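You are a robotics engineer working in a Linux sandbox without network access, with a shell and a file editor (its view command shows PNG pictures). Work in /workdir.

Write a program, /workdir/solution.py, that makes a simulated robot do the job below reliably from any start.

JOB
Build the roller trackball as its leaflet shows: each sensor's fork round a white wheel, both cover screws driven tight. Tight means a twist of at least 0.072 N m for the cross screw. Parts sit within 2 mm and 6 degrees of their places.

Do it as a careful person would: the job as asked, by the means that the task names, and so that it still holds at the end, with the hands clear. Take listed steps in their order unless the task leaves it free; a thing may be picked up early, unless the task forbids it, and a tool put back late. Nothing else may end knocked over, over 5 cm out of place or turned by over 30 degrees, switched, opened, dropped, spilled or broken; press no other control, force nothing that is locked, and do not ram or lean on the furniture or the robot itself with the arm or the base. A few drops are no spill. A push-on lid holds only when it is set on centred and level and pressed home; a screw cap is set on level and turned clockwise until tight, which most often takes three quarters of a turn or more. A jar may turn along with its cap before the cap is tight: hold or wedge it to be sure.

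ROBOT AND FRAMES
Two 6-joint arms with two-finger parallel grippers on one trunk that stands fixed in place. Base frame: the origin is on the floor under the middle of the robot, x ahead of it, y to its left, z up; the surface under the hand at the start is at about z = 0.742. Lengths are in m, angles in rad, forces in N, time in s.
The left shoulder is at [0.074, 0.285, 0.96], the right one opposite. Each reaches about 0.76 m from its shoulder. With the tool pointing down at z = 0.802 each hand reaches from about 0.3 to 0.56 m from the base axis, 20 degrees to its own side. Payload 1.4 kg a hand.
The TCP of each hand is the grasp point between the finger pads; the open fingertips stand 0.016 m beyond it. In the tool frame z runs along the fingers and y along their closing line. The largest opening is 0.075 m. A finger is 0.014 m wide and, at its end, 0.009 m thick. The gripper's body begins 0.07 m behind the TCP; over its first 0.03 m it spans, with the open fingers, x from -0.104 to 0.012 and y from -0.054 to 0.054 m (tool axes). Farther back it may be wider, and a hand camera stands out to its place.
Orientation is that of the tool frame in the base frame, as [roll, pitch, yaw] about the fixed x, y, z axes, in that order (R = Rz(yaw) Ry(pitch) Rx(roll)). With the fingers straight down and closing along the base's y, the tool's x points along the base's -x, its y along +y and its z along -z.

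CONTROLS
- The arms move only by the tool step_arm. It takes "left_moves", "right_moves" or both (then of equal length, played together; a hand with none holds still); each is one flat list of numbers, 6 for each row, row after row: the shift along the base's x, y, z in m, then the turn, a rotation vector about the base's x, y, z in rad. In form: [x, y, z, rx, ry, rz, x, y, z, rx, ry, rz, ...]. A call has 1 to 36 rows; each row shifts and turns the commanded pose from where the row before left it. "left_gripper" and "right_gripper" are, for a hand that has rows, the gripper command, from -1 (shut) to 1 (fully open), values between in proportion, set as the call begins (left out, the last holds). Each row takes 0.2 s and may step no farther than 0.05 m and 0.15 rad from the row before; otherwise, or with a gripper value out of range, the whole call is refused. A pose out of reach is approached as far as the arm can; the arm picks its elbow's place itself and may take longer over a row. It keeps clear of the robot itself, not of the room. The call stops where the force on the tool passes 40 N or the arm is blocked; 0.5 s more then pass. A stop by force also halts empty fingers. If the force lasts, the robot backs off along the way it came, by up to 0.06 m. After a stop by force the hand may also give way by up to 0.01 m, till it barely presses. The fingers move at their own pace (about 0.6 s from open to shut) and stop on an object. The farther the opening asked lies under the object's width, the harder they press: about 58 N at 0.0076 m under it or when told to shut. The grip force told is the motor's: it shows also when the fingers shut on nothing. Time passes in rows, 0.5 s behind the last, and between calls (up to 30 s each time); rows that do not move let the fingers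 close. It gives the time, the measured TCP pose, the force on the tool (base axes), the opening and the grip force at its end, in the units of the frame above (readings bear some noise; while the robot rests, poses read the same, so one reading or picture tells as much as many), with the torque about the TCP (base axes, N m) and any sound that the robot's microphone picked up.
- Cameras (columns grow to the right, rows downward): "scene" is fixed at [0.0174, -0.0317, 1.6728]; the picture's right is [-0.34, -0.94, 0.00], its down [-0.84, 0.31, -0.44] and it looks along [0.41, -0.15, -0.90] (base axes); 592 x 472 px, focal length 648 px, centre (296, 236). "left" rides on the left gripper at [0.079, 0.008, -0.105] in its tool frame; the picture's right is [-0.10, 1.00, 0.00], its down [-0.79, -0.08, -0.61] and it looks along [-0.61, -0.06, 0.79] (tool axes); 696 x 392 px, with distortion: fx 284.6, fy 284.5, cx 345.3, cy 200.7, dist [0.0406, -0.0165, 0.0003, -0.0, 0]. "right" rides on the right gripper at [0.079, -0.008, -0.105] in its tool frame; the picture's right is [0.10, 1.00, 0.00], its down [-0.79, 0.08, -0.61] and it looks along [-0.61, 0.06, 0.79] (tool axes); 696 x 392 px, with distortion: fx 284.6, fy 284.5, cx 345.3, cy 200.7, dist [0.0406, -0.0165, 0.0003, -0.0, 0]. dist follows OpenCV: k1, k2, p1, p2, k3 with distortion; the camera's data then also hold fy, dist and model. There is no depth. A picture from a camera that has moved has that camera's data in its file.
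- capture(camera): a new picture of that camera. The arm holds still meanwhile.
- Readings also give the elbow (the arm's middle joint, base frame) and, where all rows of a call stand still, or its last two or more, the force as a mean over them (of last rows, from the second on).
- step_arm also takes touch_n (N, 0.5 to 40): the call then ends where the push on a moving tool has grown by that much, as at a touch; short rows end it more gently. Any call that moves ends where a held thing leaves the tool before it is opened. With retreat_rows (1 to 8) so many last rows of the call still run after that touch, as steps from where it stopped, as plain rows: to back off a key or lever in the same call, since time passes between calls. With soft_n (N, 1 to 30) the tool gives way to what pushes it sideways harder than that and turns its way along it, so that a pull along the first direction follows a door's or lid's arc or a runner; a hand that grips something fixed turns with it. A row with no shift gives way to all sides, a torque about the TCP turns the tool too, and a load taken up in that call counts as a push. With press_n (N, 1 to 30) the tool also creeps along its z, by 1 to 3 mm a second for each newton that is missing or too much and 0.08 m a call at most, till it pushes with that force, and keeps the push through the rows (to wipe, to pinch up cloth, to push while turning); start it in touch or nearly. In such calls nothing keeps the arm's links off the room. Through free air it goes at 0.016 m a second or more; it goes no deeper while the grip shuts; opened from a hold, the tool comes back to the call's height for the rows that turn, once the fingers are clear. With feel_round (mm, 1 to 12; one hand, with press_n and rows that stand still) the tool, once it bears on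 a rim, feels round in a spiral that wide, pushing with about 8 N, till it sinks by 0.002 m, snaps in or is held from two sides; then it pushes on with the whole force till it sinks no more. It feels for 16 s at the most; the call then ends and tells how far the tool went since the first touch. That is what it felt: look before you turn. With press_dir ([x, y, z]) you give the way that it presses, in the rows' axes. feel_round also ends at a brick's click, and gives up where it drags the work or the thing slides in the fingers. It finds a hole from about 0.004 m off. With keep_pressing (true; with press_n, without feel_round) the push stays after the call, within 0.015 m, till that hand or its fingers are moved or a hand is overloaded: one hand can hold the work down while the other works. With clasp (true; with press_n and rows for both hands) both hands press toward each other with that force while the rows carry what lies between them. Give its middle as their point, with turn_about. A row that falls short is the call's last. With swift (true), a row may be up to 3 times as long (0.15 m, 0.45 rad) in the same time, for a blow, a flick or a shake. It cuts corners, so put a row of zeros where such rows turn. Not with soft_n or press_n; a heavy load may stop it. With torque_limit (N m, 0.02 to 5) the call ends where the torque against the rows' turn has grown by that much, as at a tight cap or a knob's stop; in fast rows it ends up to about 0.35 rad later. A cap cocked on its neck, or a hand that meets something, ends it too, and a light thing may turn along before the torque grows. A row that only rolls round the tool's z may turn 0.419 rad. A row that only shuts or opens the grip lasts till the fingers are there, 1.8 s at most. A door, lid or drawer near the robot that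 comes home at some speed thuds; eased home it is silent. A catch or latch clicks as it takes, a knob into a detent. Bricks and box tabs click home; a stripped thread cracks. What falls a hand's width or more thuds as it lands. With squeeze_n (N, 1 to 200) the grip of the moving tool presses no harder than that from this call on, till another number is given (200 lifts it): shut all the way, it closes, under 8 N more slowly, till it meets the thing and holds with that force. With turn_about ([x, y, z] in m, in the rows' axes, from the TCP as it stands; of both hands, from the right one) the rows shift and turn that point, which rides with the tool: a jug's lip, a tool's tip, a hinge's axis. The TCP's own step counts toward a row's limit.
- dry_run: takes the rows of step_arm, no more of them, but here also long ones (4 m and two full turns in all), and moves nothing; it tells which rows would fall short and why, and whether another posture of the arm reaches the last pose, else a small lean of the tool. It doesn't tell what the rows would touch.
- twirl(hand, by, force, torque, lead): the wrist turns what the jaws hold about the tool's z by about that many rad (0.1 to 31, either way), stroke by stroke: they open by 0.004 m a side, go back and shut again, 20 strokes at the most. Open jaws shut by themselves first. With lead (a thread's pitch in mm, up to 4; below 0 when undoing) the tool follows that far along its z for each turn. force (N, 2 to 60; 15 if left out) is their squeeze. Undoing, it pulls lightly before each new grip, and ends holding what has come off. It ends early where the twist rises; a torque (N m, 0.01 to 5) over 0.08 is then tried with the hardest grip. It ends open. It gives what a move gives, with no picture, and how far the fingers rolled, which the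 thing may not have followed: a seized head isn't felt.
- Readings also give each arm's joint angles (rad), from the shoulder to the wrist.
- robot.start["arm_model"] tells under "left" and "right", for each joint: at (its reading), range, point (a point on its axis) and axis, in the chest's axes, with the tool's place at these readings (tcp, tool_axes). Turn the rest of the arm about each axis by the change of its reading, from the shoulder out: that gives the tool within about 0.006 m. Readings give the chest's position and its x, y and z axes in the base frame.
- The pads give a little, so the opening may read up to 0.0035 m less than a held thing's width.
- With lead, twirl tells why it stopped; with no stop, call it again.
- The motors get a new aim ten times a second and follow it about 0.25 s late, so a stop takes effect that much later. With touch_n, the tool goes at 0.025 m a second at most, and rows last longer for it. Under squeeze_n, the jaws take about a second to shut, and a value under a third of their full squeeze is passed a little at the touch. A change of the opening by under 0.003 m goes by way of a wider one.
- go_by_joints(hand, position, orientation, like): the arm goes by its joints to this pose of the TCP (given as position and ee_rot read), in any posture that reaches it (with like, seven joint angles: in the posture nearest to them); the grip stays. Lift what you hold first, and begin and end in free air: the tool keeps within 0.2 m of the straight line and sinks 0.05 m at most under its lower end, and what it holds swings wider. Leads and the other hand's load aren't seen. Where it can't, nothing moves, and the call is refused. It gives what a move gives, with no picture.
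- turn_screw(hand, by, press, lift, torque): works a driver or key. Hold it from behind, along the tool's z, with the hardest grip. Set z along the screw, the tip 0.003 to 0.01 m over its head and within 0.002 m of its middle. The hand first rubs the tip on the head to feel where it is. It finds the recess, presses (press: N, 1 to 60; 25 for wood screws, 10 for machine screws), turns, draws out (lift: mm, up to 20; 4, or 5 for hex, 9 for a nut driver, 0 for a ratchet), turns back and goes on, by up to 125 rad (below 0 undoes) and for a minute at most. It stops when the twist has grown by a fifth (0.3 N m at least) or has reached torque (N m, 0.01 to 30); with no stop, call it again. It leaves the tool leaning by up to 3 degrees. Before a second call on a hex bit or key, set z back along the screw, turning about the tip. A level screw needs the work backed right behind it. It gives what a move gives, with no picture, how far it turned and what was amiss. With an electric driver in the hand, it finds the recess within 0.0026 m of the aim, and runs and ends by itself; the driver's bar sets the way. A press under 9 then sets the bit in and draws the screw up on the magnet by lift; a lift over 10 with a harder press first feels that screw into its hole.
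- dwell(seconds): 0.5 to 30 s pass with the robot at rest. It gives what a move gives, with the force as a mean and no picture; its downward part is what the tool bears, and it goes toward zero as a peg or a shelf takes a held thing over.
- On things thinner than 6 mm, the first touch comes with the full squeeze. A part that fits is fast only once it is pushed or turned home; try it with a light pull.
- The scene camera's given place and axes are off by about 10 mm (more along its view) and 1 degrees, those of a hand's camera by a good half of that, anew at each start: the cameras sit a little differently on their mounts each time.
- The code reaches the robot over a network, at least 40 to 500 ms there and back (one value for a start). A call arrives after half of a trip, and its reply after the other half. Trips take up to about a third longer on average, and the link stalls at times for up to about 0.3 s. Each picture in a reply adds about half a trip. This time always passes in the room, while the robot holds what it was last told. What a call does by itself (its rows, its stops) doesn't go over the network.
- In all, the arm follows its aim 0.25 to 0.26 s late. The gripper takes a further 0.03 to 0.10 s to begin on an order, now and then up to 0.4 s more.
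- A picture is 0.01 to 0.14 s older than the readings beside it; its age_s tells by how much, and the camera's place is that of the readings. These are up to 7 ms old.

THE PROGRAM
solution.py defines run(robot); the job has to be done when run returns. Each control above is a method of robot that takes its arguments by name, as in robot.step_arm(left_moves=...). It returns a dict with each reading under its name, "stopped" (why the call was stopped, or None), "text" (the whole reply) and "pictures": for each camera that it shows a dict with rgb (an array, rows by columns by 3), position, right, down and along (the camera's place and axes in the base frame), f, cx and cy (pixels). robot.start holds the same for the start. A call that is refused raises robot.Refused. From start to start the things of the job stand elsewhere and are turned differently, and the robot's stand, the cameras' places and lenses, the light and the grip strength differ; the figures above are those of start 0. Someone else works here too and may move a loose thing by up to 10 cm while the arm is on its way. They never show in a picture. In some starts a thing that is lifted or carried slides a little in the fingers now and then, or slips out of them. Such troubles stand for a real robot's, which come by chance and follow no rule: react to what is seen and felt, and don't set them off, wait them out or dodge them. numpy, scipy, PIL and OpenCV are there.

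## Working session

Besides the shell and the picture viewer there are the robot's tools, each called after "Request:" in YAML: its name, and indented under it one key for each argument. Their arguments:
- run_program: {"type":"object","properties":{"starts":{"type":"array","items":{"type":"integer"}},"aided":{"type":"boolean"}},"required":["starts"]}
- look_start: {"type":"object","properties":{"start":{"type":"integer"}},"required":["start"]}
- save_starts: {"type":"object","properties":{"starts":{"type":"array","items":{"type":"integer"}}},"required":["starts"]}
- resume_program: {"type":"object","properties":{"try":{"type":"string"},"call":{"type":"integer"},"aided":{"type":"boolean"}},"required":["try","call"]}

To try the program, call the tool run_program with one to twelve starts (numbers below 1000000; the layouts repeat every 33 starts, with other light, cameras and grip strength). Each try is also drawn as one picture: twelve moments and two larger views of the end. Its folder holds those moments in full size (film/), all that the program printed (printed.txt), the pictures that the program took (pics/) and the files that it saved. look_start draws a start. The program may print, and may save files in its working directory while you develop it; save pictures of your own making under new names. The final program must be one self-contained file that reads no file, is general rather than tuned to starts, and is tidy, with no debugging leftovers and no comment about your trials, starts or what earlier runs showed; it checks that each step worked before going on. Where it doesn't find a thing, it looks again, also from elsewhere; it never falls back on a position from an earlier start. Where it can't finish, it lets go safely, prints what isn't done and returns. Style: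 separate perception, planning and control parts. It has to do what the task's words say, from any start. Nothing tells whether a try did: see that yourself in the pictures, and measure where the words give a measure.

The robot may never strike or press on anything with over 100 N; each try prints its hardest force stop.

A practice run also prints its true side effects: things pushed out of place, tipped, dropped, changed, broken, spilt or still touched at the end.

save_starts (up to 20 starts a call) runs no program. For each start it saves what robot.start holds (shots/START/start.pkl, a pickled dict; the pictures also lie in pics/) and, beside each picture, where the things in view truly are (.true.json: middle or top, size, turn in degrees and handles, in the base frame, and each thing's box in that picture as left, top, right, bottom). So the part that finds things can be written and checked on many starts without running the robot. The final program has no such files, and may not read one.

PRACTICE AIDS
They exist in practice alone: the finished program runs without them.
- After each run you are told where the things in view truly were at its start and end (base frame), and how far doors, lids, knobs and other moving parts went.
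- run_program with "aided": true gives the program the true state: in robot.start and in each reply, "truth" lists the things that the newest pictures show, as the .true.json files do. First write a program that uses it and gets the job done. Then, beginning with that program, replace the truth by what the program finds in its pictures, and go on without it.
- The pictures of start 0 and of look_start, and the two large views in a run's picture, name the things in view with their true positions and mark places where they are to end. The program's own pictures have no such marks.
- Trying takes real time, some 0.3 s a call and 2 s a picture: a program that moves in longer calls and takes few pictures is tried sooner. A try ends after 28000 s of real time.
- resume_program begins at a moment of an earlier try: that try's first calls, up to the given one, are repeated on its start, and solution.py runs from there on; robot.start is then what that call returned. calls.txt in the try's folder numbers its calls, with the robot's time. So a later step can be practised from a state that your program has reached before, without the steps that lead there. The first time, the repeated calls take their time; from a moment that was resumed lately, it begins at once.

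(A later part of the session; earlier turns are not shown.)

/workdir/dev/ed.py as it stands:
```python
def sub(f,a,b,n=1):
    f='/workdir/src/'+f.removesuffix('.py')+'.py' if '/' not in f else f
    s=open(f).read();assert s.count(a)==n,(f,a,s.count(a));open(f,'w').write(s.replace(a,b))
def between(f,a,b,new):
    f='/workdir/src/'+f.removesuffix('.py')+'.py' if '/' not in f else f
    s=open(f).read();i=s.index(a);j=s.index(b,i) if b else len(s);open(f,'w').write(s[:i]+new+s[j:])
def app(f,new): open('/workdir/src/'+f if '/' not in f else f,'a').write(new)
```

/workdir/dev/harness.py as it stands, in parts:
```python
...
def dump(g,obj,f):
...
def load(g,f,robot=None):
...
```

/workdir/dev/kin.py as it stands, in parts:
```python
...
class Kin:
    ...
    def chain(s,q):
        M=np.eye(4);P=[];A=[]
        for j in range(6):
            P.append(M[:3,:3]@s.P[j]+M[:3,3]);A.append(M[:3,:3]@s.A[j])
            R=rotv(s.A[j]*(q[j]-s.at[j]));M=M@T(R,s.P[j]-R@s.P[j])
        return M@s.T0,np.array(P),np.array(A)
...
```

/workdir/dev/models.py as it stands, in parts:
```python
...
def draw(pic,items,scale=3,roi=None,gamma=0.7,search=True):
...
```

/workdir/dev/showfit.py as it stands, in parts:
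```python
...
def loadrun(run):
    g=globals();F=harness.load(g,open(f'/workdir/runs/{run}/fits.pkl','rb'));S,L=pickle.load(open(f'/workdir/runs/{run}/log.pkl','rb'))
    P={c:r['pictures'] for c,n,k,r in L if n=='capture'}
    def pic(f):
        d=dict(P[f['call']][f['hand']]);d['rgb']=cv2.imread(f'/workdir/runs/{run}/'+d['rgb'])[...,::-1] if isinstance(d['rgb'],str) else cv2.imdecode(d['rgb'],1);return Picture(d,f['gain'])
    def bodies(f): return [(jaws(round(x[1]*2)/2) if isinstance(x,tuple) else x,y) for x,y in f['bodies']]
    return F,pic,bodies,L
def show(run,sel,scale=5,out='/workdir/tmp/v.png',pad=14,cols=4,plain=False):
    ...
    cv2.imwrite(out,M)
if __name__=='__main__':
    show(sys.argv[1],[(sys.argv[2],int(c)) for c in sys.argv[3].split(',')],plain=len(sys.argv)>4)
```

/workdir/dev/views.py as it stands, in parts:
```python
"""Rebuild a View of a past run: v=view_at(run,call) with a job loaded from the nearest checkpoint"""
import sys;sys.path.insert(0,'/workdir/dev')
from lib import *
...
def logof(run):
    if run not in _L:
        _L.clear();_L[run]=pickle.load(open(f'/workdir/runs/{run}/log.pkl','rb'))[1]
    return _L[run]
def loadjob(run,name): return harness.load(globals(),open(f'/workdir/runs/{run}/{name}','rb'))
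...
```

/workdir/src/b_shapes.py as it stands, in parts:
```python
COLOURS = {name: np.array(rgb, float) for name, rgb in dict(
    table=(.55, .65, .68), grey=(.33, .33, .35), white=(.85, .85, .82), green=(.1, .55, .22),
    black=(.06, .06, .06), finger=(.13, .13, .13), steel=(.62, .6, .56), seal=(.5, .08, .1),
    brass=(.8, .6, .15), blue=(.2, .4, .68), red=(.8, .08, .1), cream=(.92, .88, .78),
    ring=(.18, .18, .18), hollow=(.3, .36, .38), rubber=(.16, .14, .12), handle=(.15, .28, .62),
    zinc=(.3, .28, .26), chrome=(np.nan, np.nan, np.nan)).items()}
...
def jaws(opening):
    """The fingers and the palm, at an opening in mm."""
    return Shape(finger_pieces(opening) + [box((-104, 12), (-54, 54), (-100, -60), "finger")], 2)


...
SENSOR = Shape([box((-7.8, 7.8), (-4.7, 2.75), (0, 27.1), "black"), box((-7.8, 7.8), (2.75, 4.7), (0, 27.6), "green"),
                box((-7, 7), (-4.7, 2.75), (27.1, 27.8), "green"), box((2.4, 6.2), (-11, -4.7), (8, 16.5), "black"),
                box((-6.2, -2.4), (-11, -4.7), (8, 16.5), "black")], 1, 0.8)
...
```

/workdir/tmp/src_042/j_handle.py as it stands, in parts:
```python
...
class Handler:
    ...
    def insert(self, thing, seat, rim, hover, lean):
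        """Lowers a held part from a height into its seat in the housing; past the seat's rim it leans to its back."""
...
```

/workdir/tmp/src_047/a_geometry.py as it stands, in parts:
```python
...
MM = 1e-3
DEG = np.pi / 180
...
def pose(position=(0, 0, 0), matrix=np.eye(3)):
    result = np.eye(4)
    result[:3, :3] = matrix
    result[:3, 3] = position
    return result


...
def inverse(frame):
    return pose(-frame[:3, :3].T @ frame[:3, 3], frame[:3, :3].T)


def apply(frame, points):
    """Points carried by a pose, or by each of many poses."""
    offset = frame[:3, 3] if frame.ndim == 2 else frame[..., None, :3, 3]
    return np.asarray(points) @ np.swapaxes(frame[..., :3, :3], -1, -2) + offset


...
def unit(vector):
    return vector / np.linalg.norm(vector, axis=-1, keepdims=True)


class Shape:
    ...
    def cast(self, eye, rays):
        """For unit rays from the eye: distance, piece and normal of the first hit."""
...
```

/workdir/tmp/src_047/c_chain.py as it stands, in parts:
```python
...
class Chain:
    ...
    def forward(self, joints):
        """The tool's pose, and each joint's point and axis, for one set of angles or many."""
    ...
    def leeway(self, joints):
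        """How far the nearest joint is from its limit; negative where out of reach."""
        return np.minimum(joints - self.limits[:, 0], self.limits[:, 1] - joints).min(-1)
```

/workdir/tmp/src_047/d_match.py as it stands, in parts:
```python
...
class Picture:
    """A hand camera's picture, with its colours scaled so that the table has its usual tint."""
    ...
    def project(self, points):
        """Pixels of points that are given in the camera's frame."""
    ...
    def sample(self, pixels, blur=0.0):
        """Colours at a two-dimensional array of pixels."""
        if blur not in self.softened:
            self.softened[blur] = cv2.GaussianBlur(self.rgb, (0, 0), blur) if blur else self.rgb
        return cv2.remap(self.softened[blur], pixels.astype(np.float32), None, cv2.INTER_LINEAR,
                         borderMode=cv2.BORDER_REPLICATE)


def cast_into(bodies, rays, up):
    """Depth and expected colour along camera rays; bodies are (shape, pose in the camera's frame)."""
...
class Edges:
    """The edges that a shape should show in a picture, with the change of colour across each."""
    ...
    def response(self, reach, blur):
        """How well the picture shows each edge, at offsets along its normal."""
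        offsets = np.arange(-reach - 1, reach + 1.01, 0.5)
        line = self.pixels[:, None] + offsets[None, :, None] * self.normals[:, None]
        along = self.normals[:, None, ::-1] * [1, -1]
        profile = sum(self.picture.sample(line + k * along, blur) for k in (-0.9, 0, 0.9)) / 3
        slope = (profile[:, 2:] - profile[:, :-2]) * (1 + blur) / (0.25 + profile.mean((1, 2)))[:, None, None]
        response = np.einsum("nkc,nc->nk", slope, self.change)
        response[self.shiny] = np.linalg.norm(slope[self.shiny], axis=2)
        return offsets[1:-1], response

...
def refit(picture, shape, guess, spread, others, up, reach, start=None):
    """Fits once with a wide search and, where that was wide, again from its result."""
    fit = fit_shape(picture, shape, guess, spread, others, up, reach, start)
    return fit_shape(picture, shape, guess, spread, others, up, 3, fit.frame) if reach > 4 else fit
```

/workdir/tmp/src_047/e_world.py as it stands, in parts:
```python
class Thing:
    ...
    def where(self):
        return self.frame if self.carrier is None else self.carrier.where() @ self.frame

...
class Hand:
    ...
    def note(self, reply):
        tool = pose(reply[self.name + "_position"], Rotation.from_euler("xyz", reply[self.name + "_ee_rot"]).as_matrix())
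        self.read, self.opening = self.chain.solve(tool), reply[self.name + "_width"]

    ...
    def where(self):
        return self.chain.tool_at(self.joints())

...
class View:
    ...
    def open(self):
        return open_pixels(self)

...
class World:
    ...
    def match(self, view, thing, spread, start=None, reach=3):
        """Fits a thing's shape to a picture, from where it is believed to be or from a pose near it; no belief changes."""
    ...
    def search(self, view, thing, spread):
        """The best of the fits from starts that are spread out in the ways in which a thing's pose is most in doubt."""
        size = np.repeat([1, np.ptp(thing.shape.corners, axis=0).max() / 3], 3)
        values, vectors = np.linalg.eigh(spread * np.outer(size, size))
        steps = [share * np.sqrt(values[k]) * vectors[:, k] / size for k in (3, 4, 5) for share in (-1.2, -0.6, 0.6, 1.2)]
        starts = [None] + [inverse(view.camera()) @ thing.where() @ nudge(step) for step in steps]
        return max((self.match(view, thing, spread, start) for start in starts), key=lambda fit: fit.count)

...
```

```bash
cd /workdir && cat src/c_chain.py | sed -n 1,86p; python - <<'E'
import sys;sys.path.insert(0,'dev')
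from views import *
np.set_printoptions(precision=3,suppress=True,linewidth=160)
run='047_start172';job=loadjob(run,'stuck.pkl');h=job.world.hands['right'];L=logof(run)
print(h.chain.limits.T)
for c,n,k,r in L:
    if c in(742,744):
        h.note(r);print(c,r['right_joint angles'],h.read,h.chain.leeway(h.read));print(r['text'][:300] if c==744 else '')
E
```

```text
def turns_about(axis, angles):
    k = skew(axis)
    return np.eye(3) + np.sin(angles)[..., None, None] * k + (1 - np.cos(angles))[..., None, None] * (k @ k)


def dot(a, b):
    return (a * b).sum(-1)


def angle_about(axis, a, b):
    return np.arctan2(dot(axis, np.cross(a, b)), dot(a, b))


class Chain:
    """An arm's kinematics: a base yaw, three parallel pitch joints, a wrist yaw and a roll."""

    JOINTS = [0, 1, 3, 4, 5, 6]

    def __init__(self, model, chest):
        self.zero = np.array(model["at"])[self.JOINTS]
        self.limits = np.array(model["range"])[self.JOINTS]
        self.points = np.array(model["point"])[self.JOINTS] + chest
        self.axes = unit(np.array(model["axis"])[self.JOINTS])
        self.tool = pose(np.array(model["tcp"]) + chest, Rotation.from_matrix(np.array(model["tool_axes"]).T).as_matrix())
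        self.base = self.points[0] * [1, 1, 0]
        wrist = self.points[5] + self.axes[5] * dot(self.points[4] - self.points[5], self.axes[5])
        self.wrist = apply(inverse(self.tool), wrist)
        self.shoulder = np.array([np.linalg.norm((self.points[1] - self.base)[:2]), self.points[1, 2]])
        self.links = np.linalg.norm(np.diff(self.points[1:4], axis=0), axis=1)
        side, across = self.plane(self.tool, wrist)[1:]
        self.knuckle = np.array([across, np.cross(across, side)]) @ (self.points[3] - wrist)
        self.signs = np.sign(dot(self.axes, np.array([UP, side, side, side, across, self.tool[:3, 2]])))
        self.origin = self.angles(self.tool)
        self.limits[2, 0] = self.zero[2] - self.origin[2] + 0.2

    def plane(self, tool, wrist):
        """The arm's plane (outward and sideways) and the wrist yaw's axis."""
        outward = unit((wrist - self.base) * [1, 1, 0])
        side = np.cross(UP, outward)
        return outward, side, unit(np.cross(tool[..., :3, 2], side))

    def angles(self, tool):
        wrist = tool[..., :3, :3] @ self.wrist + tool[..., :3, 3]
        outward, side, across = self.plane(tool, wrist)
        knuckle = wrist + self.knuckle[0] * across + self.knuckle[1] * np.cross(across, side)
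        reach = dot(knuckle - self.base, outward) - self.shoulder[0] + 1j * (knuckle[..., 2] - self.shoulder[1])
        upper, fore = self.links
        cosine = (np.abs(reach) ** 2 - upper ** 2 - fore ** 2) / (2 * upper * fore)
        elbow = np.arccos(np.clip(cosine, -1, 1))
        lift = -np.angle(reach * np.conj(upper + fore * np.exp(-1j * elbow)))
        return np.stack([np.arctan2(outward[..., 1], outward[..., 0]), lift, elbow,
                         angle_about(side, outward, across) - lift - elbow,
                         angle_about(across, side, tool[..., :3, 2]),
                         angle_about(tool[..., :3, 2], across, -tool[..., :3, 0])], -1)

    def solve(self, tool):
        """Joint angles for one pose or many; they lie beyond their limits where it is out of reach."""
        joints = self.zero + self.signs * (self.angles(tool) - self.origin)
        middle = self.limits.mean(1)
        return middle + wrap(joints - middle)

    def forward(self, joints):
        """The tool's pose, and each joint's point and axis, for one set of angles or many."""
        matrix, offset = np.eye(3), np.zeros(np.shape(joints)[:-1] + (3,))
        points, axes = [], []
        for index, (point, axis) in enumerate(zip(self.points, self.axes)):
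            points.append(matrix @ point + offset)
            matrix = matrix @ turns_about(axis, (joints - self.zero)[..., index])
            offset = points[-1] - matrix @ point
            axes.append(matrix @ axis)
        tool = np.zeros(offset.shape[:-1] + (4, 4)) + np.eye(4)
        tool[..., :3, :3], tool[..., :3, 3] = matrix @ self.tool[:3, :3], matrix @ self.tool[:3, 3] + offset
        return tool, np.stack(points, -2), np.stack(axes, -2)

    def tool_at(self, joints):
        return self.forward(joints)[0]

    def jacobian(self, joints):
        tool, points, axes = self.forward(joints)
        return np.vstack([np.cross(axes, tool[:3, 3] - points).T, axes.T])

    def leeway(self, joints):
        """How far the nearest joint is from its limit; negative where out of reach."""
        return np.minimum(joints - self.limits[:, 0], self.limits[:, 1] - joints).min(-1)


[[-2.583 -1.536  0.44  -1.536  0.035 -2.059]
 [ 3.019  2.059  3.054  1.536  3.107  2.059]]
742 [1.031, 0.785, 0.0, 1.358, 1.292, 1.609, -0.276] [ 1.032  0.786  1.357  1.292  1.609 -0.275] 0.24435695137346936

744 [0.939, 1.019, 0.0, 1.072, 1.515, 1.419, -0.377] [ 0.94   1.02   1.07   1.516  1.421 -0.375] 0.020168018728959458
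time: 1537.8
left_position: [0.2465, 0.4182, 0.9803]
left_ee_rot: [3.126, -0.011, -2.792]
left_force: [-0.7, -0.1, 0.5]
left_moment: [0.0, 0.0, 0.01]
left_width: 0.0751
left_finger_force: 0.0
left_joint angles: [-0.517, -0.024, 0.0, 1.852, 1.323, 1.588, -0.168]
left_elbow: [0.073, 0.3069, 1.226]
rig
```

```bash
cd /workdir && grep -h SHORT runs/04[3-7]*/trace.txt | cut -c1-150; python - <<'E'
import pickle,glob,numpy as np
np.set_printoptions(precision=3,suppress=True,linewidth=160)
A={'left':[],'right':[]}
for f in sorted(glob.glob('runs/04[67]*/log.pkl')):
    L=pickle.load(open(f,'rb'))[1]
    for h in A: A[h]+=[r[h+'_joint angles'] for c,n,k,r in L if h+'_joint angles' in r]
for h in A:
    a=np.array(A[h])[:,[0,1,3,4,5,6]];print(h,a.min(0),a.max(0),np.sort(np.unique(a[:,3]))[-12:])
E
awk '/^== 7/{f=1} f' runs/047_start169/trace.txt | grep -v -E 'obs (screwdriver|rest|housing) ok' | sed 's/  */ /g' | cut -c1-150 | grep -B12 -A6 SHORT
```

```text
#347 SHORT ['row 7 (row 7: the arm would meet the other arm; short by 0.004 m and 0.0 rad)']
#364 SHORT ['row 6 (row 6: the arm would meet the other arm; short by 0.004 m and 0.0 rad)']
#326 SHORT ['row 1 (row 1: the arm would meet the other arm; short by 0.003 m and 0.0 rad)']
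#377 SHORT ['row 8 (row 8: the arm would meet the other arm; short by 0.004 m and 0.0 rad)']
#321 SHORT ['row 7 (row 7: the arm would meet the other arm; short by 0.005 m and 0.0 rad)']
#744 SHORT ['row 7 (row 7: joint 4 at its end (1 is at the shoulder); short by 0.006 m and 0.035 rad)']
left [-1.059 -0.588  0.59  -0.211  0.763 -1.96 ] [1.208 1.265 2.719 1.492 2.086 2.002] [1.45  1.452 1.454 1.456 1.457 1.48  1.482 1.485 1.487 1.489 1.491 1.492]
right [-0.85  -0.492  0.623 -0.916  0.922 -1.972] [1.182 1.243 2.793 1.522 2.224 1.84 ] [1.482 1.484 1.506 1.508 1.51  1.511 1.513 1.515 1.517 1.518 1.52  1.522]
 #309 r move1 err [-1.6 -2.0 1.0 -0.3 0.5 1.0] at [332.3 -52. 819.8]
 #310 r move1 err [-1.5 -2.2 0.7 -0.5 0.4 0.6] at [332.5 -52.1 819.9]
 #311 r move1 err [-0.8 -2.0 0.9 -0.3 0.5 0.8] at [333.2 -51.9 820.2]
 #312 r move1 err [-0.7 -1.8 0.8 -0.2 0.4 1.1] at [333.5 -51.6 820.5]
 #313 r move1 err [-0.9 -1.5 0.5 -0.3 0.3 1.0] at [333.4 -51.2 820.6]
 #314 r move1 err [-0.8 -1.5 0.7 -0.3 0.3 0.7] at [333.5 -51.1 820.9]
 #315 r move1 err [-0.5 -1.5 0.6 -0.2 0.3 0.7] at [333.9 -51. 821.1]
 #316 r move1 err [-0.8 -1.5 0.8 -0.3 0.3 0.9] at [333.7 -51. 821.5]
 #317 r move1 err [-0.0 -1.3 1.2 -0.2 0.3 0.7] at [334.6 -50.7 822.3]
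 #318 r move1 err [-0.5 -1.6 0.9 -0.2 0.3 0.9] at [334.5 -50.7 822.9]
 #319 r move1 err [0.1 -1.5 1.4 -0.2 0.3 1.0] at [335.2 -50.4 823.8]
 #320 r move1 err [-0.2 -0.4 1.2 -0.1 0.1 0.8] at [335.5 -49.1 824.7]
#321 SHORT ['row 7 (row 7: the arm would meet the other arm; short by 0.005 m and 0.0 rad)']
!! #321 put the screws in: right hand out of reach, approached as far as the arm can: row 7 (row 7: the arm would meet the other arm; short by 0.005 m
 in fit_all > fit_one_of > run > enter > land > follow > follow > send
 #322 r move5 err [-0.8 -0.1 -4.5 -1.0 0.9 0.1] at [332.5 -52.2 865.9]
#323 go_by_joints: None {'time': 654.7}
 #324 jaws None -> 7.5 51.1N
 take screw 2 right tool z [-0.09, -0.05, -1.0] x [-0.62, -0.78, 0.09]
```

```bash
cd /workdir && grep -l SHORT runs/04[3-7]*/trace.txt; cat > tmp/t105.py <<'E'
import sys;sys.path.insert(0,'/workdir/dev')
from views import *
np.set_printoptions(precision=0,suppress=True,linewidth=160)
def pts(h):
    tool,P,A=h.chain.forward(h.read);w=apply(tool,h.chain.wrist)
    K=[P[1],P[2],P[3],w,apply(tool,h.chain.wrist+[0,0,.1])]
    return np.vstack([np.linspace(a,b,10,endpoint=False) for a,b in zip(K,K[1:])]),apply(tool,h.mount[:3,3])
def rep(job):
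    (a,ca),(b,cb)=[pts(job.world.hands[n]) for n in('right','left')]
    a=np.vstack([a,ca]);b=np.vstack([b,cb]);D=np.linalg.norm(a[:,None]-b,axis=2);i,j=np.unravel_index(D.argmin(),D.shape)
    D2=D[:40,:40];k,l=np.unravel_index(D2.argmin(),D2.shape)
    return f'{D.min()*1e3:.0f} at {i},{j}; links {D2.min()*1e3:.0f} at {k},{l} dir {(b[l]-a[k])*1e3}'
job=loadjob('047_start169','end.pkl')
for f in sorted(glob.glob('/workdir/runs/04[5-7]*/trace.txt')):
    run=f.split('/')[-2];T=open(f).read()
    cs=[int(c) for c in re.findall(r'#(\d+) SHORT.*other arm',T)]
    if not cs: continue
    L=logof(run);job=loadjob(run,'end.pkl')
    for c in cs:
        r=[r for cc,n,k,r in L if cc==c][0]
        for h in job.world.hands.values(): h.note(r)
        print(run,c,rep(job))
    ok=[]
    for c in re.findall(r'release \w+.*\n  #(\d+)',T):
        r=[r for cc,n,k,r in L if cc==int(c)][0]
        for h in job.world.hands.values(): h.note(r)
        ok.append(rep(job).split(' dir')[0].split('links')[1])
    print('   ok:',*ok,sep=' |')
E
python tmp/t105.py
```

```text
runs/046_start159/trace.txt
runs/046_start160/trace.txt
runs/047_start169/trace.txt
runs/047_start172/trace.txt
046_start159 347 161 at 30,40; links 189 at 34,39 dir [130. 137.   3.]
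046_start159 364 170 at 37,39; links 170 at 37,39 dir [120. 120.  -5.]
   ok: | 190 at 39,39 | 185 at 39,39 | 194 at 39,39 | 199 at 35,39 | 174 at 39,39 | 172 at 37,39 | 167 at 39,39 | 186 at 38,39 | 189 at 38,39
046_start160 326 166 at 31,40; links 185 at 35,39 dir [121. 140.  -3.]
046_start160 377 161 at 30,40; links 186 at 35,39 dir [129. 134.   7.]
   ok: | 183 at 39,39 | 188 at 39,39 | 182 at 39,39 | 182 at 39,39 | 187 at 39,39 | 187 at 39,39 | 165 at 39,39 | 160 at 39,39 | 171 at 30,39
047_start169 321 176 at 31,40; links 183 at 35,39 dir [119. 139. -17.]
   ok: | 197 at 39,39 | 195 at 39,39 | 186 at 39,39 | 446 at 18,3 | 170 at 35,39 | 188 at 39,39 | 192 at 35,39 | 185 at 38,39 | 179 at 31,39
```

```bash
cd /workdir && grep -h "held screw [12]" runs/04[567]*/trace.txt | awk '{print $5,$6,$8,$9,$10,$11,$12}' | awk '{a=$6<0?-$6:$6; b=$7<0?-$7:$7; if (a>5||b>6) print}' | head -30; grep -h "held screw [12]" runs/04[567]*/trace.txt | wc -l; python - <<'E'
import sys;sys.path.insert(0,'dev')
from showfit import *
show('047_start172',[('screw 1',743),('screw 2',695)],plain=True,scale=8,pad=18)
E
```

```text
1.23 n57 [-0.5 -0.0 -0.4 -1.6 6.8
1.18 n49 [-0.0 -0.4 0.1 -2.4 -10.2
1.11 n51 [0.5 -0.0 0.4 5.3 -3.9
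0.96 n40 [1.2 0.2 0.4 18.1 -6.3
49
```

View /workdir/tmp/v.png

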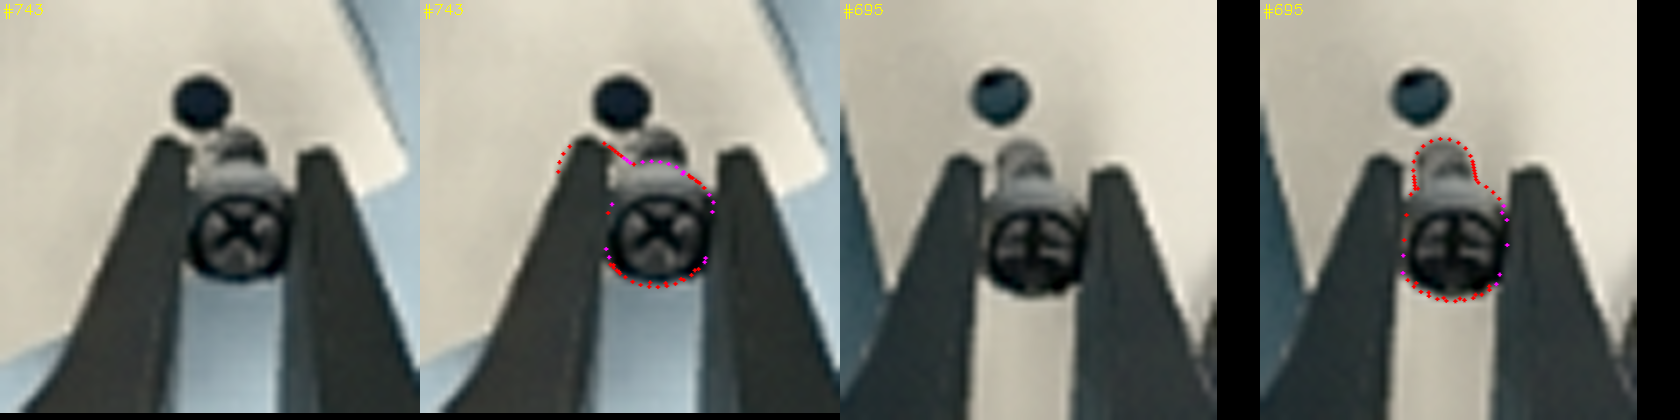

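```bash
cd /workdir && python - <<'E'
import glob,re,numpy as np
n=0
for f in sorted(glob.glob('runs/04[567]*/trace.txt')):
    T=[l.strip() for l in open(f) if ' held ' in l or ' obs ' in l and re.search(r'obs (sensor|enc|idl|ball|screw )',l) or 'SIDE' in l]
    for i,l in enumerate(T):
        m=re.match(r'#(\d+) held (.*?) (\d\.\d\d n.*) -> \[(.*)\]',l)
        if not m: continue
        n+=1;v=np.array(m[4].split(),float)
        if (np.linalg.norm(v[:3])>2.0 or np.abs(v[3:]).max()>3.5) and not m[2].startswith('screw '):
            nxt=[re.sub(r'.*?(\d\.\d\d n\d+).*',r'\1',x)+('s' if 'obs' in x else '') for x in T[i+1:i+7] if m[2] in x and 'SIDE' not in x][:3]
            prev=[re.sub(r'.*?(\d\.\d\d n\d+).*',r'\1',x) for x in T[max(i-3,0):i] if m[2] in x and 'held' in x][-1:]
            print(f.split('/')[1][1:].replace('_start',':'),m[1],m[2][:9],prev,m[3],v,nxt)
print(n)
E
```

```text
45:148 293 sensor 1 ['0.42 n40'] 0.38 n28 | 0.52 n42 [-4.2 -0.  -2.8  0.4  4.4 -0.1] ['0.70 n110s', '0.17 n15', '1.07 n169s']
46:145 132 idler rol ['0.62 n107'] 0.76 n113 | 0.72 n107 [ 1.6 -0.1  1.2 -0.1  0.2 -0.2] ['0.70 n132s', '0.72 n110', '0.69 n127s']
46:145 232 ball [] 0.55 n19 | 0.83 n29 [ 1.3  0.1 -1.9  0.1 -1.4 -0. ] ['1.09 n36', '1.11 n23s', '1.14 n38']
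46:145 348 cover ['0.26 n148'] 0.25 n142 | 0.50 n296 [-0.3  0.1 -0.3 -0.4 -2.1 -3.6] []
46:146 226 sensor 2 [] 0.72 n72 | 1.02 n102 [ 0.3 -0.  -1.3  0.4 -4.2 -0.1] ['0.82 n82', '0.51 n67s', '0.47 n47']
46:146 234 sensor 2 ['0.82 n82'] 0.47 n47 | 0.76 n72 [-1.4 -0.1 -0.  -0.2  7.5  0.2] ['0.28 n38s']
46:150 241 ball [] 0.84 n30 | 0.85 n33 [-2.1  0.  -0.8  0.   0.1 -0. ] ['0.88 n32', '0.83 n23s', '1.11 n40']
46:159 239 ball ['0.62 n22'] 0.43 n15 | 0.96 n34 [ 2.1 -0.  -4.6 -0.1 -2.5 -0. ] ['1.13 n30s', '0.79 n28', '0.27 n4s']
46:160 239 ball [] 0.38 n14 | 0.74 n27 [ 1.2  0.1 -3.4  0.1 -1.1  0.1] ['0.54 n19', '1.33 n48s', '0.45 n16']
46:160 278 cover ['0.48 n279'] 0.19 n108 | 0.59 n342 [-0.1 -0.   1.6 -0.4  0.1  3.8] ['0.66 n379']
46:162 439 screwdriv ['0.64 n177'] 0.31 n100 | 0.55 n180 [-2.6 -0.4  2.8  1.7  1.8 -0.5] ['0.54 n184', '0.57 n193', '0.59 n204']
46:162 642 screwdriv ['0.52 n180'] 0.36 n125 | 0.57 n186 [-3.   0.1 -2.3 -0.1  0.8 -0.1] ['0.60 n194', '0.52 n147', '0.52 n147']
46:162 894 screwdriv ['0.50 n134'] 0.32 n86 | 0.52 n120 [-3.6  0.  -1.4 -0.5  2.4  0.1] ['0.43 n98', '0.42 n101', '0.53 n127']
46:164 626 screwdriv ['0.41 n129'] 0.42 n130 | 0.52 n184 [-0.5  0.1  2.2 -0.3  1.8  0.1] ['0.50 n179', '0.49 n152', '0.41 n127']
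46:164 909 screwdriv ['0.28 n86'] 0.31 n94 | 0.52 n159 [-3.4  0.1  0.7 -0.1 -2.5  0. ] ['0.50 n153', '0.50 n155', '0.48 n150']
47:165 57 housing ['0.49 n662'] 0.40 n545 | 0.32 n448 [ 0.6 -0.   4.6  0.1 -0.2 -0.1] []
47:170 183 sensor 1 ['0.61 n81'] 0.51 n64 | 0.43 n52 [ 0.3 -0.4 -0.1  1.   5.  -0. ] ['0.49 n52s', '0.43 n59', '0.53 n50s']
47:171 170 sensor 1 ['0.47 n39'] 0.61 n54 | 0.60 n54 [ 3.  -0.  -2.1 -0.   5.5 -0.3] ['0.35 n40s', '0.55 n51', '0.24 n31s']
47:171 177 sensor 1 ['0.61 n54'] 0.55 n51 | 0.54 n51 [ 1.7 -0.  -1.8 -0.3  1.9  0.2] ['0.24 n31s', '0.45 n32', '0.29 n30s']
47:171 232 sensor 1 ['0.51 n48'] 0.64 n59 | 0.57 n52 [ 0.9 -0.2 -0.   0.9  4.2 -0.3] ['0.41 n46s']
47:171 338 ball ['0.38 n13'] 0.59 n22 | 0.92 n35 [ 1.7 -0.1 -2.9 -0.2 -1.2 -0.2] ['0.47 n18', '1.25 n27s', '0.47 n18']
47:172 532 sensor 1 ['0.72 n69'] 0.48 n46 | 0.48 n46 [-2.4 -0.3 -5.1 -0.7  4.6  0.1] ['0.59 n65s', '0.51 n46', '0.61 n70s']
47:172 539 sensor 1 ['0.48 n46'] 0.51 n46 | 0.61 n56 [ 4.   0.2  3.9 -0.1 -4.8 -0.4] ['0.61 n70s', '0.53 n41', '0.28 n33s']
47:173 213 sensor 2 ['0.70 n103'] 0.45 n67 | 0.45 n67 [ 2.8 -0.3  6.8  0.6  0.5 -0.1] ['0.35 n48s', '0.46 n72', '0.36 n46s']
47:177 237 ball [] 0.66 n23 | 1.03 n36 [ 2.   0.1 -2.3 -0.1 -0.6 -0.3] ['1.04 n36', '1.22 n28s', '1.07 n37']
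47:177 272 cover ['0.43 n203'] 0.33 n155 | 0.67 n299 [  0.5   0.    1.9  -0.4 -15.1  -0.2] ['0.30 n134', '0.31 n140', '0.52 n234']
47:184 474 screwdriv ['0.62 n173'] 0.30 n100 | 0.30 n97 [-1.7 -0.3  2.8  1.7  2.  -0.4] []
530
```

```bash
cd /workdir && cat > tmp/t106.py <<'E'
import sys;sys.path.insert(0,'/workdir/dev')
from showfit import *
import re,collections
C=collections.defaultdict(list);out=[]
for f in sorted(glob.glob('/workdir/runs/04[67]*/trace.txt')):
    run=f.split('/')[-2];F,pic,bodies,L=loadrun(run);T=open(f).read()
    for m in re.finditer(r'#(\d+) held (sensor \d) (\S+) n\d+ \| (\S+) n\d+(.*)\n(?:  #(\d+) obs \2 .*\n  #\6 SIDE)?',T):
        c=int(m[1]);o=[x for x in F if x['call']==c and x['name']==m[2]][-1];s=[x for x in F if m[6] and x['call']==int(m[6]) and x['name']==m[2]]
        out.append((run,c,o['name'],float(m[4]),m[5]))
        for x in [o]+s[-1:]:
            if x is o and float(m[4])<.6: continue
            p=pic(x);px=p.project(apply(x['frame'],SENSOR.corners));G=np.array(list(itertools.product(np.linspace(px[:,0].min(),px[:,0].max(),20),np.linspace(px[:,1].min(),px[:,1].max(),20))))
            rays=p.rays(G);d,piece,n=SENSOR.cast(inverse(x['frame'])[:3,3],rays@x['frame'][:3,:3]);d2,_=cast_into(bodies(x),rays,x['up']);col=p.sample(G[None])[0]
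            for k in set(piece)-{-1}:
                for ax in range(3):
                    for sg in(-1,1):
                        mk=(piece==k)&(n[:,ax]*sg>.9)&(d<d2)
                        if mk.sum()>25: C[k,ax,sg].append(np.median(col[mk],0))
np.set_printoptions(precision=2,suppress=True)
for k in sorted(C): a=np.array(C[k]);print(k,len(a),np.median(a,0),np.percentile(a[:,1],[10,90]))
print(len(out))
E
python tmp/t106.py | sed 's/np.int64//g'
```

```text
((0), 0, -1) 28 [0.01 0.05 0.05] [0.03 0.08]
((0), 0, 1) 48 [0.01 0.03 0.04] [0.02 0.08]
((0), 1, -1) 145 [0.01 0.03 0.03] [0.01 0.05]
((1), 0, -1) 4 [0.05 0.29 0.19] [0.28 0.35]
((1), 1, 1) 116 [0.02 0.23 0.13] [0.12 0.36]
((1), 2, 1) 5 [0.18 0.38 0.27] [0.27 0.59]
((2), 2, 1) 152 [0.   0.15 0.06] [0.07 0.32]
((4), 0, -1) 4 [0.01 0.05 0.07] [0.03 0.06]
193
```

```bash
cd /workdir && cat > tmp/t107.py <<'E'
import sys;sys.path.insert(0,'/workdir/dev')
from showfit import *
import re,pickle,lib
def build():
  out=[]
  for f in sorted(glob.glob('/workdir/runs/04[567]*/trace.txt')):
    run=f.split('/')[-2];F,pic,bodies,L=loadrun(run);T=open(f).read()
    for seg in T.split('  take ')[1:]:
        if not seg.startswith('sensor'): continue
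        ms=list(re.finditer(r'#(\d+) held (sensor \d) (\S+) n\d+ \| (\S+) n\d+(.*)\n(?:  #(\d+) obs \2 .*\n  #\6 SIDE)?',seg))
        if len(ms)<2 or float(ms[0][4])<.55 or not ms[1][6]: continue
        get=lambda c,n:[x for x in F if x['call']==int(c) and x['name']==n][-1]
        a=get(ms[0][1],ms[0][2]);m=ms[1];o=get(m[1],m[2]);s=get(m[6],m[2])
        def pk(x):
            p=pic(x);p.rgb=(np.clip(p.rgb,0,1.27)*200).round().astype(np.uint8);return p.__dict__
        out.append(dict(run=run,call=int(m[1]),truth=a['frame'],own=(pk(o),o['up'],[(b if not isinstance(b,Shape) else [k for k,v in vars(lib).items() if v is b][0],y) for b,y in o['bodies']]),
            side=(pk(s),s['up'],[(b if not isinstance(b,Shape) else [k for k,v in vars(lib).items() if v is b][0],y) for b,y in s['bodies']]),link=s['guess']@inverse(o['frame']),after=o['frame'],final=inverse(s['guess']@inverse(o['frame']))@s['frame']))
  pickle.dump(out,open('/workdir/tmp/sens.pkl','wb'));print(len(out))
def unpack(t):
    p=Picture.__new__(Picture);p.__dict__=dict(t[0],rgb=t[0]['rgb'].astype(np.float32)/200,softened={})
    return p,t[1],[(jaws(round(b[1]*2)/2) if isinstance(b,tuple) else globals()[b],y) for b,y in t[2]]
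if __name__=='__main__':
    build();ims=[]
    for e in pickle.load(open('/workdir/tmp/sens.pkl','rb')):
        row=[]
        for t,fr in((e['own'],e['truth']),(e['side'],e['link']@e['truth'])):
            p,up,b=unpack(t);c=np.rint(p.project(apply(fr,[0,0,.014]))).astype(int);r=42 if t is e['own'] else 32
            c=np.clip(c,r,[696-r,392-r]);row.append(cv2.resize(draw(p,[(SENSOR,fr,up)]+b,3,[c[0]-r,c[1]-r,c[0]+r,c[1]+r],show=1),(150,150),interpolation=cv2.INTER_AREA))
        im=np.hstack(row);cv2.putText(im,f"{len(ims)} {e['run'][-3:]}",(2,12),0,.45,(0,255,255),1);ims.append(im)
    while len(ims)%5: ims.append(ims[0]*0)
    cv2.imwrite('/workdir/tmp/v.png',np.vstack([np.hstack(ims[i:i+5]) for i in range(0,len(ims),5)]))
E
python tmp/t107.py
```

```text
43
```

View /workdir/tmp/v.png

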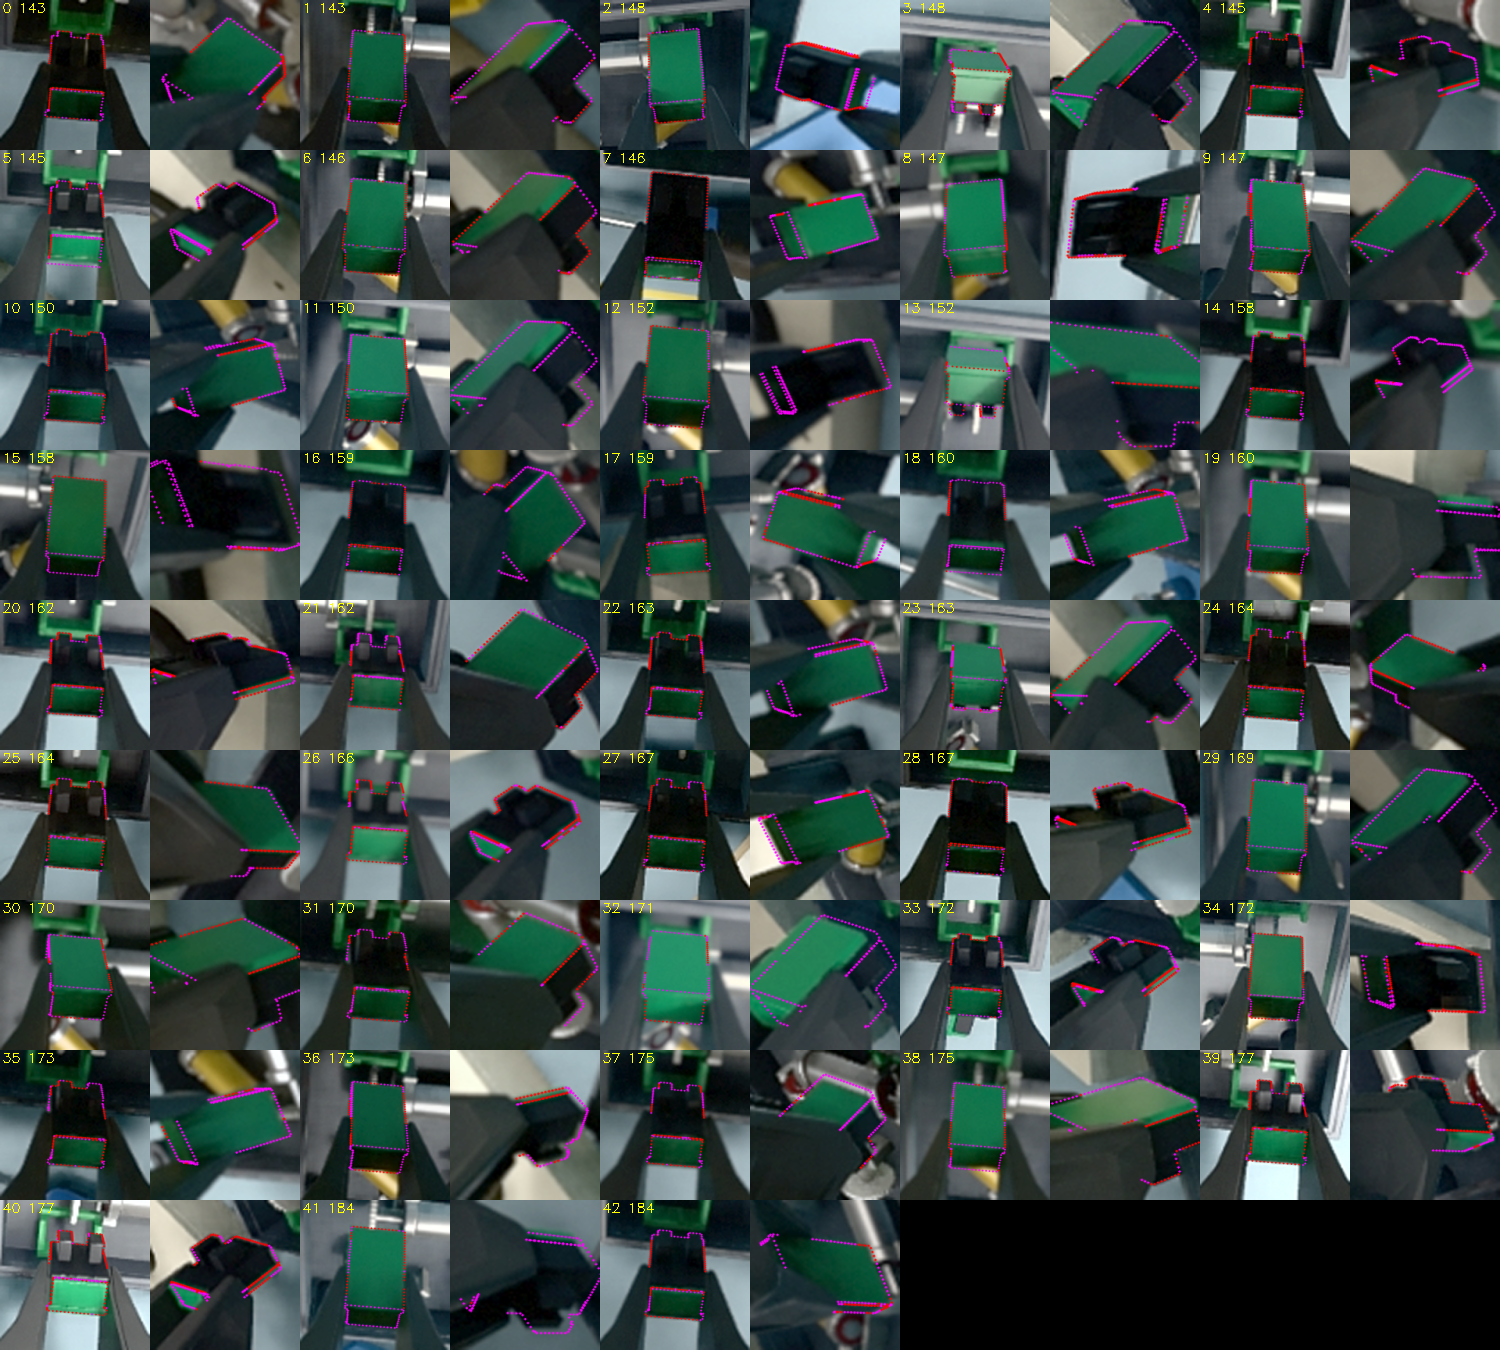

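```bash
cd /workdir && cat > tmp/t108.py <<'E'
import sys;sys.path.insert(0,'/workdir/tmp')
from t107 import *
E=pickle.load(open('/workdir/tmp/sens.pkl','rb'));del E[7]
orig=Edges.response
def variant(gain,floor=0.25):
    def response(self, reach, blur):
        offsets = np.arange(-reach - 1, reach + 1.01, 0.5)
        line = self.pixels[:, None] + offsets[None, :, None] * self.normals[:, None]
        along = self.normals[:, None, ::-1] * [1, -1]
        profile = sum(self.picture.sample(line + k * along, blur) for k in (-0.9, 0, 0.9)) / 3
        slope = (profile[:, 2:] - profile[:, :-2]) * (1 + blur) / (floor + profile.mean((1, 2)))[:, None, None]
        hue=self.change-self.change.mean(1,keepdims=True);n=np.linalg.norm(hue,axis=1,keepdims=True)
        response = np.einsum("nkc,nc->nk", slope, self.change)
        if gain: response=np.where(n>0.35,np.maximum(response,gain*np.einsum("nkc,nc->nk", slope, hue/(n+1e-9))),response)
        response[self.shiny] = np.linalg.norm(slope[self.shiny], axis=2)
        return offsets[1:-1], response
    Edges.response=response
def at_truth():
    R=[]
    for e in E:
        p,up,b=unpack(e['own']);q,uq,bq=unpack(e['side'])
        a=refit(p,SENSOR,e['truth'],np.array([.6*MM]*3+[.6*DEG]*3),b,up,3);s=refit(q,SENSOR,e['link']@e['truth'],np.array([1*MM]*3+[.6*DEG]*3),bq,uq,4)
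        sight=unit(e['truth'][:3,3]);wrong=[]
        for d in((0,4,0),(0,-4,0),(0,7,0),(0,-7,0)):
            g=pose(np.array(d)*MM)@e['truth'];wrong.append(refit(p,SENSOR,g,np.array([.6*MM]*3+[.6*DEG]*3),b,up,3).count)
        R.append((a.share,s.share,max(wrong)/a.count))
    R=np.array(R);return f'own {R[:,0].mean():.2f} min {np.sort(R[:,0])[:3].round(2)} side {R[:,1].mean():.2f} min {np.sort(R[:,1])[:3].round(2)} wrong/true {R[:,2].mean():.2f} max {np.sort(R[:,2])[-3:].round(2)}'
if __name__=='__main__':
  for g,fl in((0,.25),(1,.25),(1.5,.25),(2,.25),(1.5,.15),(1.5,.08)):
    variant(g,fl);print(g,fl,at_truth(),flush=True)
  for col in((.05,.5,.28),(.04,.36,.2)):
    COLOURS['green']=np.array(col);variant(1.5,.15);print(col,at_truth());variant(0,.25);print(col,at_truth())
E
time python tmp/t108.py
```

```text
0 0.25 own 0.67 min [0.34 0.37 0.39] side 0.73 min [0.23 0.38 0.44] wrong/true 0.70 max [1.06 1.34 1.34]
1 0.25 own 0.72 min [0.39 0.44 0.49] side 0.76 min [0.36 0.4  0.44] wrong/true 0.67 max [1.09 1.15 1.16]
1.5 0.25 own 0.76 min [0.45 0.48 0.48] side 0.81 min [0.37 0.46 0.48] wrong/true 0.68 max [1.15 1.16 1.18]
2 0.25 own 0.81 min [0.41 0.58 0.59] side 0.85 min [0.4  0.48 0.57] wrong/true 0.69 max [1.09 1.15 1.21]
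1.5 0.15 own 0.86 min [0.52 0.56 0.62] side 0.88 min [0.43 0.56 0.66] wrong/true 0.67 max [1.08 1.14 1.19]
1.5 0.08 own 0.91 min [0.55 0.62 0.64] side 0.93 min [0.5  0.61 0.7 ] wrong/true 0.68 max [1.09 1.11 1.22]
(0.05, 0.5, 0.28) own 0.86 min [0.52 0.6  0.63] side 0.88 min [0.45 0.56 0.65] wrong/true 0.66 max [1.07 1.1  1.11]
(0.05, 0.5, 0.28) own 0.67 min [0.34 0.39 0.4 ] side 0.73 min [0.24 0.37 0.44] wrong/true 0.70 max [1.06 1.29 1.34]
(0.04, 0.36, 0.2) own 0.86 min [0.55 0.6  0.63] side 0.87 min [0.44 0.55 0.59] wrong/true 0.67 max [1.06 1.11 1.14]
(0.04, 0.36, 0.2) own 0.67 min [0.37 0.38 0.39] side 0.71 min [0.23 0.37 0.43] wrong/true 0.71 max [1.13 1.24 1.41]
real	2m55.786s
user	2m54.736s
sys	0m0.689s
```

```bash
cd /workdir && python - <<'E'
import sys;sys.path.insert(0,'dev')
from ed import *
sub('d_match','''        response = np.einsum("nkc,nc->nk", slope, self.change)
''','''        hue = self.change - self.change.mean(1, keepdims=True)
        vivid = np.linalg.norm(hue, axis=1) > 0.35
        response = np.einsum("nkc,nc->nk", slope, self.change)
        response[vivid] = np.maximum(response[vivid], 1.5 * np.einsum("nkc,nc->nk", slope[vivid], unit(hue[vivid])))
''')
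sub('d_match','"""How well the picture shows each edge, at offsets along its normal."""','"""How well the picture shows each edge, at offsets along its normal; in shadow, a change of hue will do."""')
sub('b_shapes','green=(.1, .55, .22)','green=(.07, .52, .26)')
E
python - <<'E'
import glob,re,numpy as np,collections
D=collections.defaultdict(list)
for f in sorted(glob.glob('/workdir/runs/04[567]*/trace.txt')):
    for m in re.finditer(r'  seats ([a-z ]+?)(?: \d)?: (.*)',open(f).read()):
        v=np.array(re.findall(r'(\S+) n(\d+)',m[2]),float).reshape(-1,2,2)
        k=v[:,0,1].argmax();D[m[1]].append((v[:,0,0].max(),v[:,0,1].sum()/v[:,1,1].sum(),v[:,0,0].sum()/v[:,1,0].sum(),f.split('/')[3][-3:]))
for k,v in D.items():
    print(k,len(v),'best near share',[f'{a:.2f}:{r}' for a,b,c,r in sorted(v)[:5]],'median',np.median([x[0] for x in v]));print('    count ratio',[f'{b:.2f}/{c:.2f}:{r}' for a,b,c,r in sorted(v,key=lambda x:x[1])[:5]])
E
```

```text
encoder roller 48 best near share ['0.61:158', '0.63:152', '0.64:159', '0.65:166', '0.66:159'] median 0.75
    count ratio ['0.87/0.96:164', '0.90/0.96:171', '0.95/0.93:177', '0.96/0.99:163', '0.96/1.01:150']
idler roller 23 best near share ['0.57:158', '0.64:173', '0.65:160', '0.65:170', '0.68:166'] median 0.73
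    count ratio ['0.81/0.91:160', '0.87/0.93:143', '0.93/0.96:167', '0.95/0.95:147', '0.96/0.99:162']
sensor 46 best near share ['0.37:166', '0.43:152', '0.44:173', '0.62:170', '0.62:184'] median 0.8
    count ratio ['0.68/0.64:147', '0.73/0.97:163', '0.73/0.83:172', '0.84/0.93:148', '0.86/0.89:170']
ball 19 best near share ['0.77:158', '0.78:171', '0.81:159', '0.91:160', '1.02:175'] median 1.16
    count ratio ['0.82/0.89:145', '0.87/0.92:146', '0.88/0.97:160', '0.90/0.92:167', '0.93/0.96:164']
cover 19 best near share ['0.38:167', '0.68:170', '0.69:158', '0.69:164', '0.70:159'] median 0.74
    count ratio ['0.53/0.43:167', '0.85/0.73:167', '0.98/0.96:159', '0.98/0.99:152', '1.00/0.99:172']
screw 30 best near share ['0.54:172', '0.83:171', '0.83:152', '0.84:160', '0.88:145'] median 1.02
    count ratio ['0.75/0.79:172', '0.88/0.90:146', '0.89/0.88:167', '0.90/0.90:158', '0.93/0.94:170']
```

```bash
cd /workdir && cat > tmp/t109.py <<'E'
import pickle,glob,numpy as np,re
np.set_printoptions(precision=0,suppress=True,linewidth=160)
for f in sorted(glob.glob('/workdir/runs/0[1-9]*/trace.txt')):
    T=open(f).read()
    for m in re.finditer(r'#(\d+) step_arm: the held thing left',T):
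        c=int(m[1]);L=pickle.load(open(f.replace('trace.txt','log.pkl'),'rb'))[1]
        what=re.findall(r'take (.*?) (left|right) tool',T[:m.start()])[-1:];
        if not what: continue
        r=[x for x in L if x[0]==c][0];h='left' if 'left_moves' in r[2] else 'right'
        g=[x for x in L if x[0]<c and x[2].get(h+'_gripper')==-1]
        if not g: continue
        g=g[-1];p0=np.array(g[3][h+'_position']);p=np.array(r[3][h+'_position'])
        prev=[x for x in L if x[0]<c and 'time' in x[3] and x[1]=='step_arm'][-1]
        print(f.split('/')[3],c,what[0][0],h,'grasp call',g[0],'dt',round(r[3]['time']-g[3]['time'],1),'moved',(p-p0)*1e3,'call began at',(np.array(prev[3][h+'_position'])-p0)*1e3)
E
python tmp/t109.py; ls runs | wc -l; ls runs | grep -E '^0(36|4[3567])' | wc -l
```

```text
124
46
```

```bash
cd /workdir && grep -h -i "left the tool" runs/*/trace.txt | cut -c1-160 | head; grep -l -i "left the tool" runs/*/trace.txt runs/*/calls.txt runs/*/printed.txt 2>/dev/null | head -20
```

```text
#35 step_arm: stopped in row 15 (right hand): the held thing left the tool; the commanded pose is now the measured one {'time': 118.7, "right joints allow a tur
<run_path>.Trouble: stopped in row 15 (right hand): the held thing left the tool; the commanded pose is now the measured one
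#44 step_arm: stopped in row 7 (right hand): the held thing left the tool; the commanded pose is now the measured one {'time': 117.7, "right joints allow a turn
TROUBLE stopped in row 7 (right hand): the held thing left the tool; the commanded pose is now the measured one
#37 step_arm: stopped in row 12 (right hand): the held thing left the tool; the commanded pose is now the measured one {'time': 114.9, "right joints allow a tur
!! #37 place the housing: stopped in row 12 (right hand): the held thing left the tool; the commanded pose is now the measured one
#38 step_arm: stopped in row 1 (right hand): the held thing left the tool; the commanded pose is now the measured one {'time': 99.2, "right joints allow a turn 
!! #38 place the housing: stopped in row 1 (right hand): the held thing left the tool; the commanded pose is now the measured one
#215 step_arm: stopped in row 12 (right hand): the held thing left the tool; the commanded pose is now the measured one {'time': 515.6, "right joints allow a tu
!! #215 put the cover on: stopped in row 12 (right hand): the held thing left the tool; the commanded pose is now the measured one
runs/015_start0/trace.txt
runs/023_start0/trace.txt
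runs/036_start0/trace.txt
runs/040_start10/trace.txt
runs/040_start8/trace.txt
runs/043_start121/trace.txt
runs/043_start123/trace.txt
runs/046_start160/trace.txt
runs/015_start0/printed.txt
runs/036_start0/printed.txt
runs/040_start10/printed.txt
runs/040_start8/printed.txt
runs/043_start121/printed.txt
runs/043_start123/printed.txt
runs/046_start160/printed.txt
```

```bash
cd /workdir && sed -i 's/step_arm: the held thing left/step_arm: stopped in row .*the held thing left/' tmp/t109.py && python tmp/t109.py
```

```text
015_start0 35 housing right grasp call 34 dt 4.1 moved [ 0. -0. 50.] call began at [0. 0. 0.]
023_start0 44 housing right grasp call 36 dt 19.2 moved [ 3. -6. 51.] call began at [ 1. -4. 26.]
036_start0 37 housing right grasp call 36 dt 3.2 moved [-3.  2. 53.] call began at [0. 0. 0.]Traceback (most recent call last):
  File "/workdir/tmp/t109.py", line 6, in <module>
    c=int(m[1]);L=pickle.load(open(f.replace('trace.txt','log.pkl'),'rb'))[1]
                              ~~~~^^^^^^^^^^^^^^^^^^^^^^^^^^^^^^^^^^^^^^^
FileNotFoundError: [Errno 2] No such file or directory: '/workdir/runs/040_start10/log.pkl'
```

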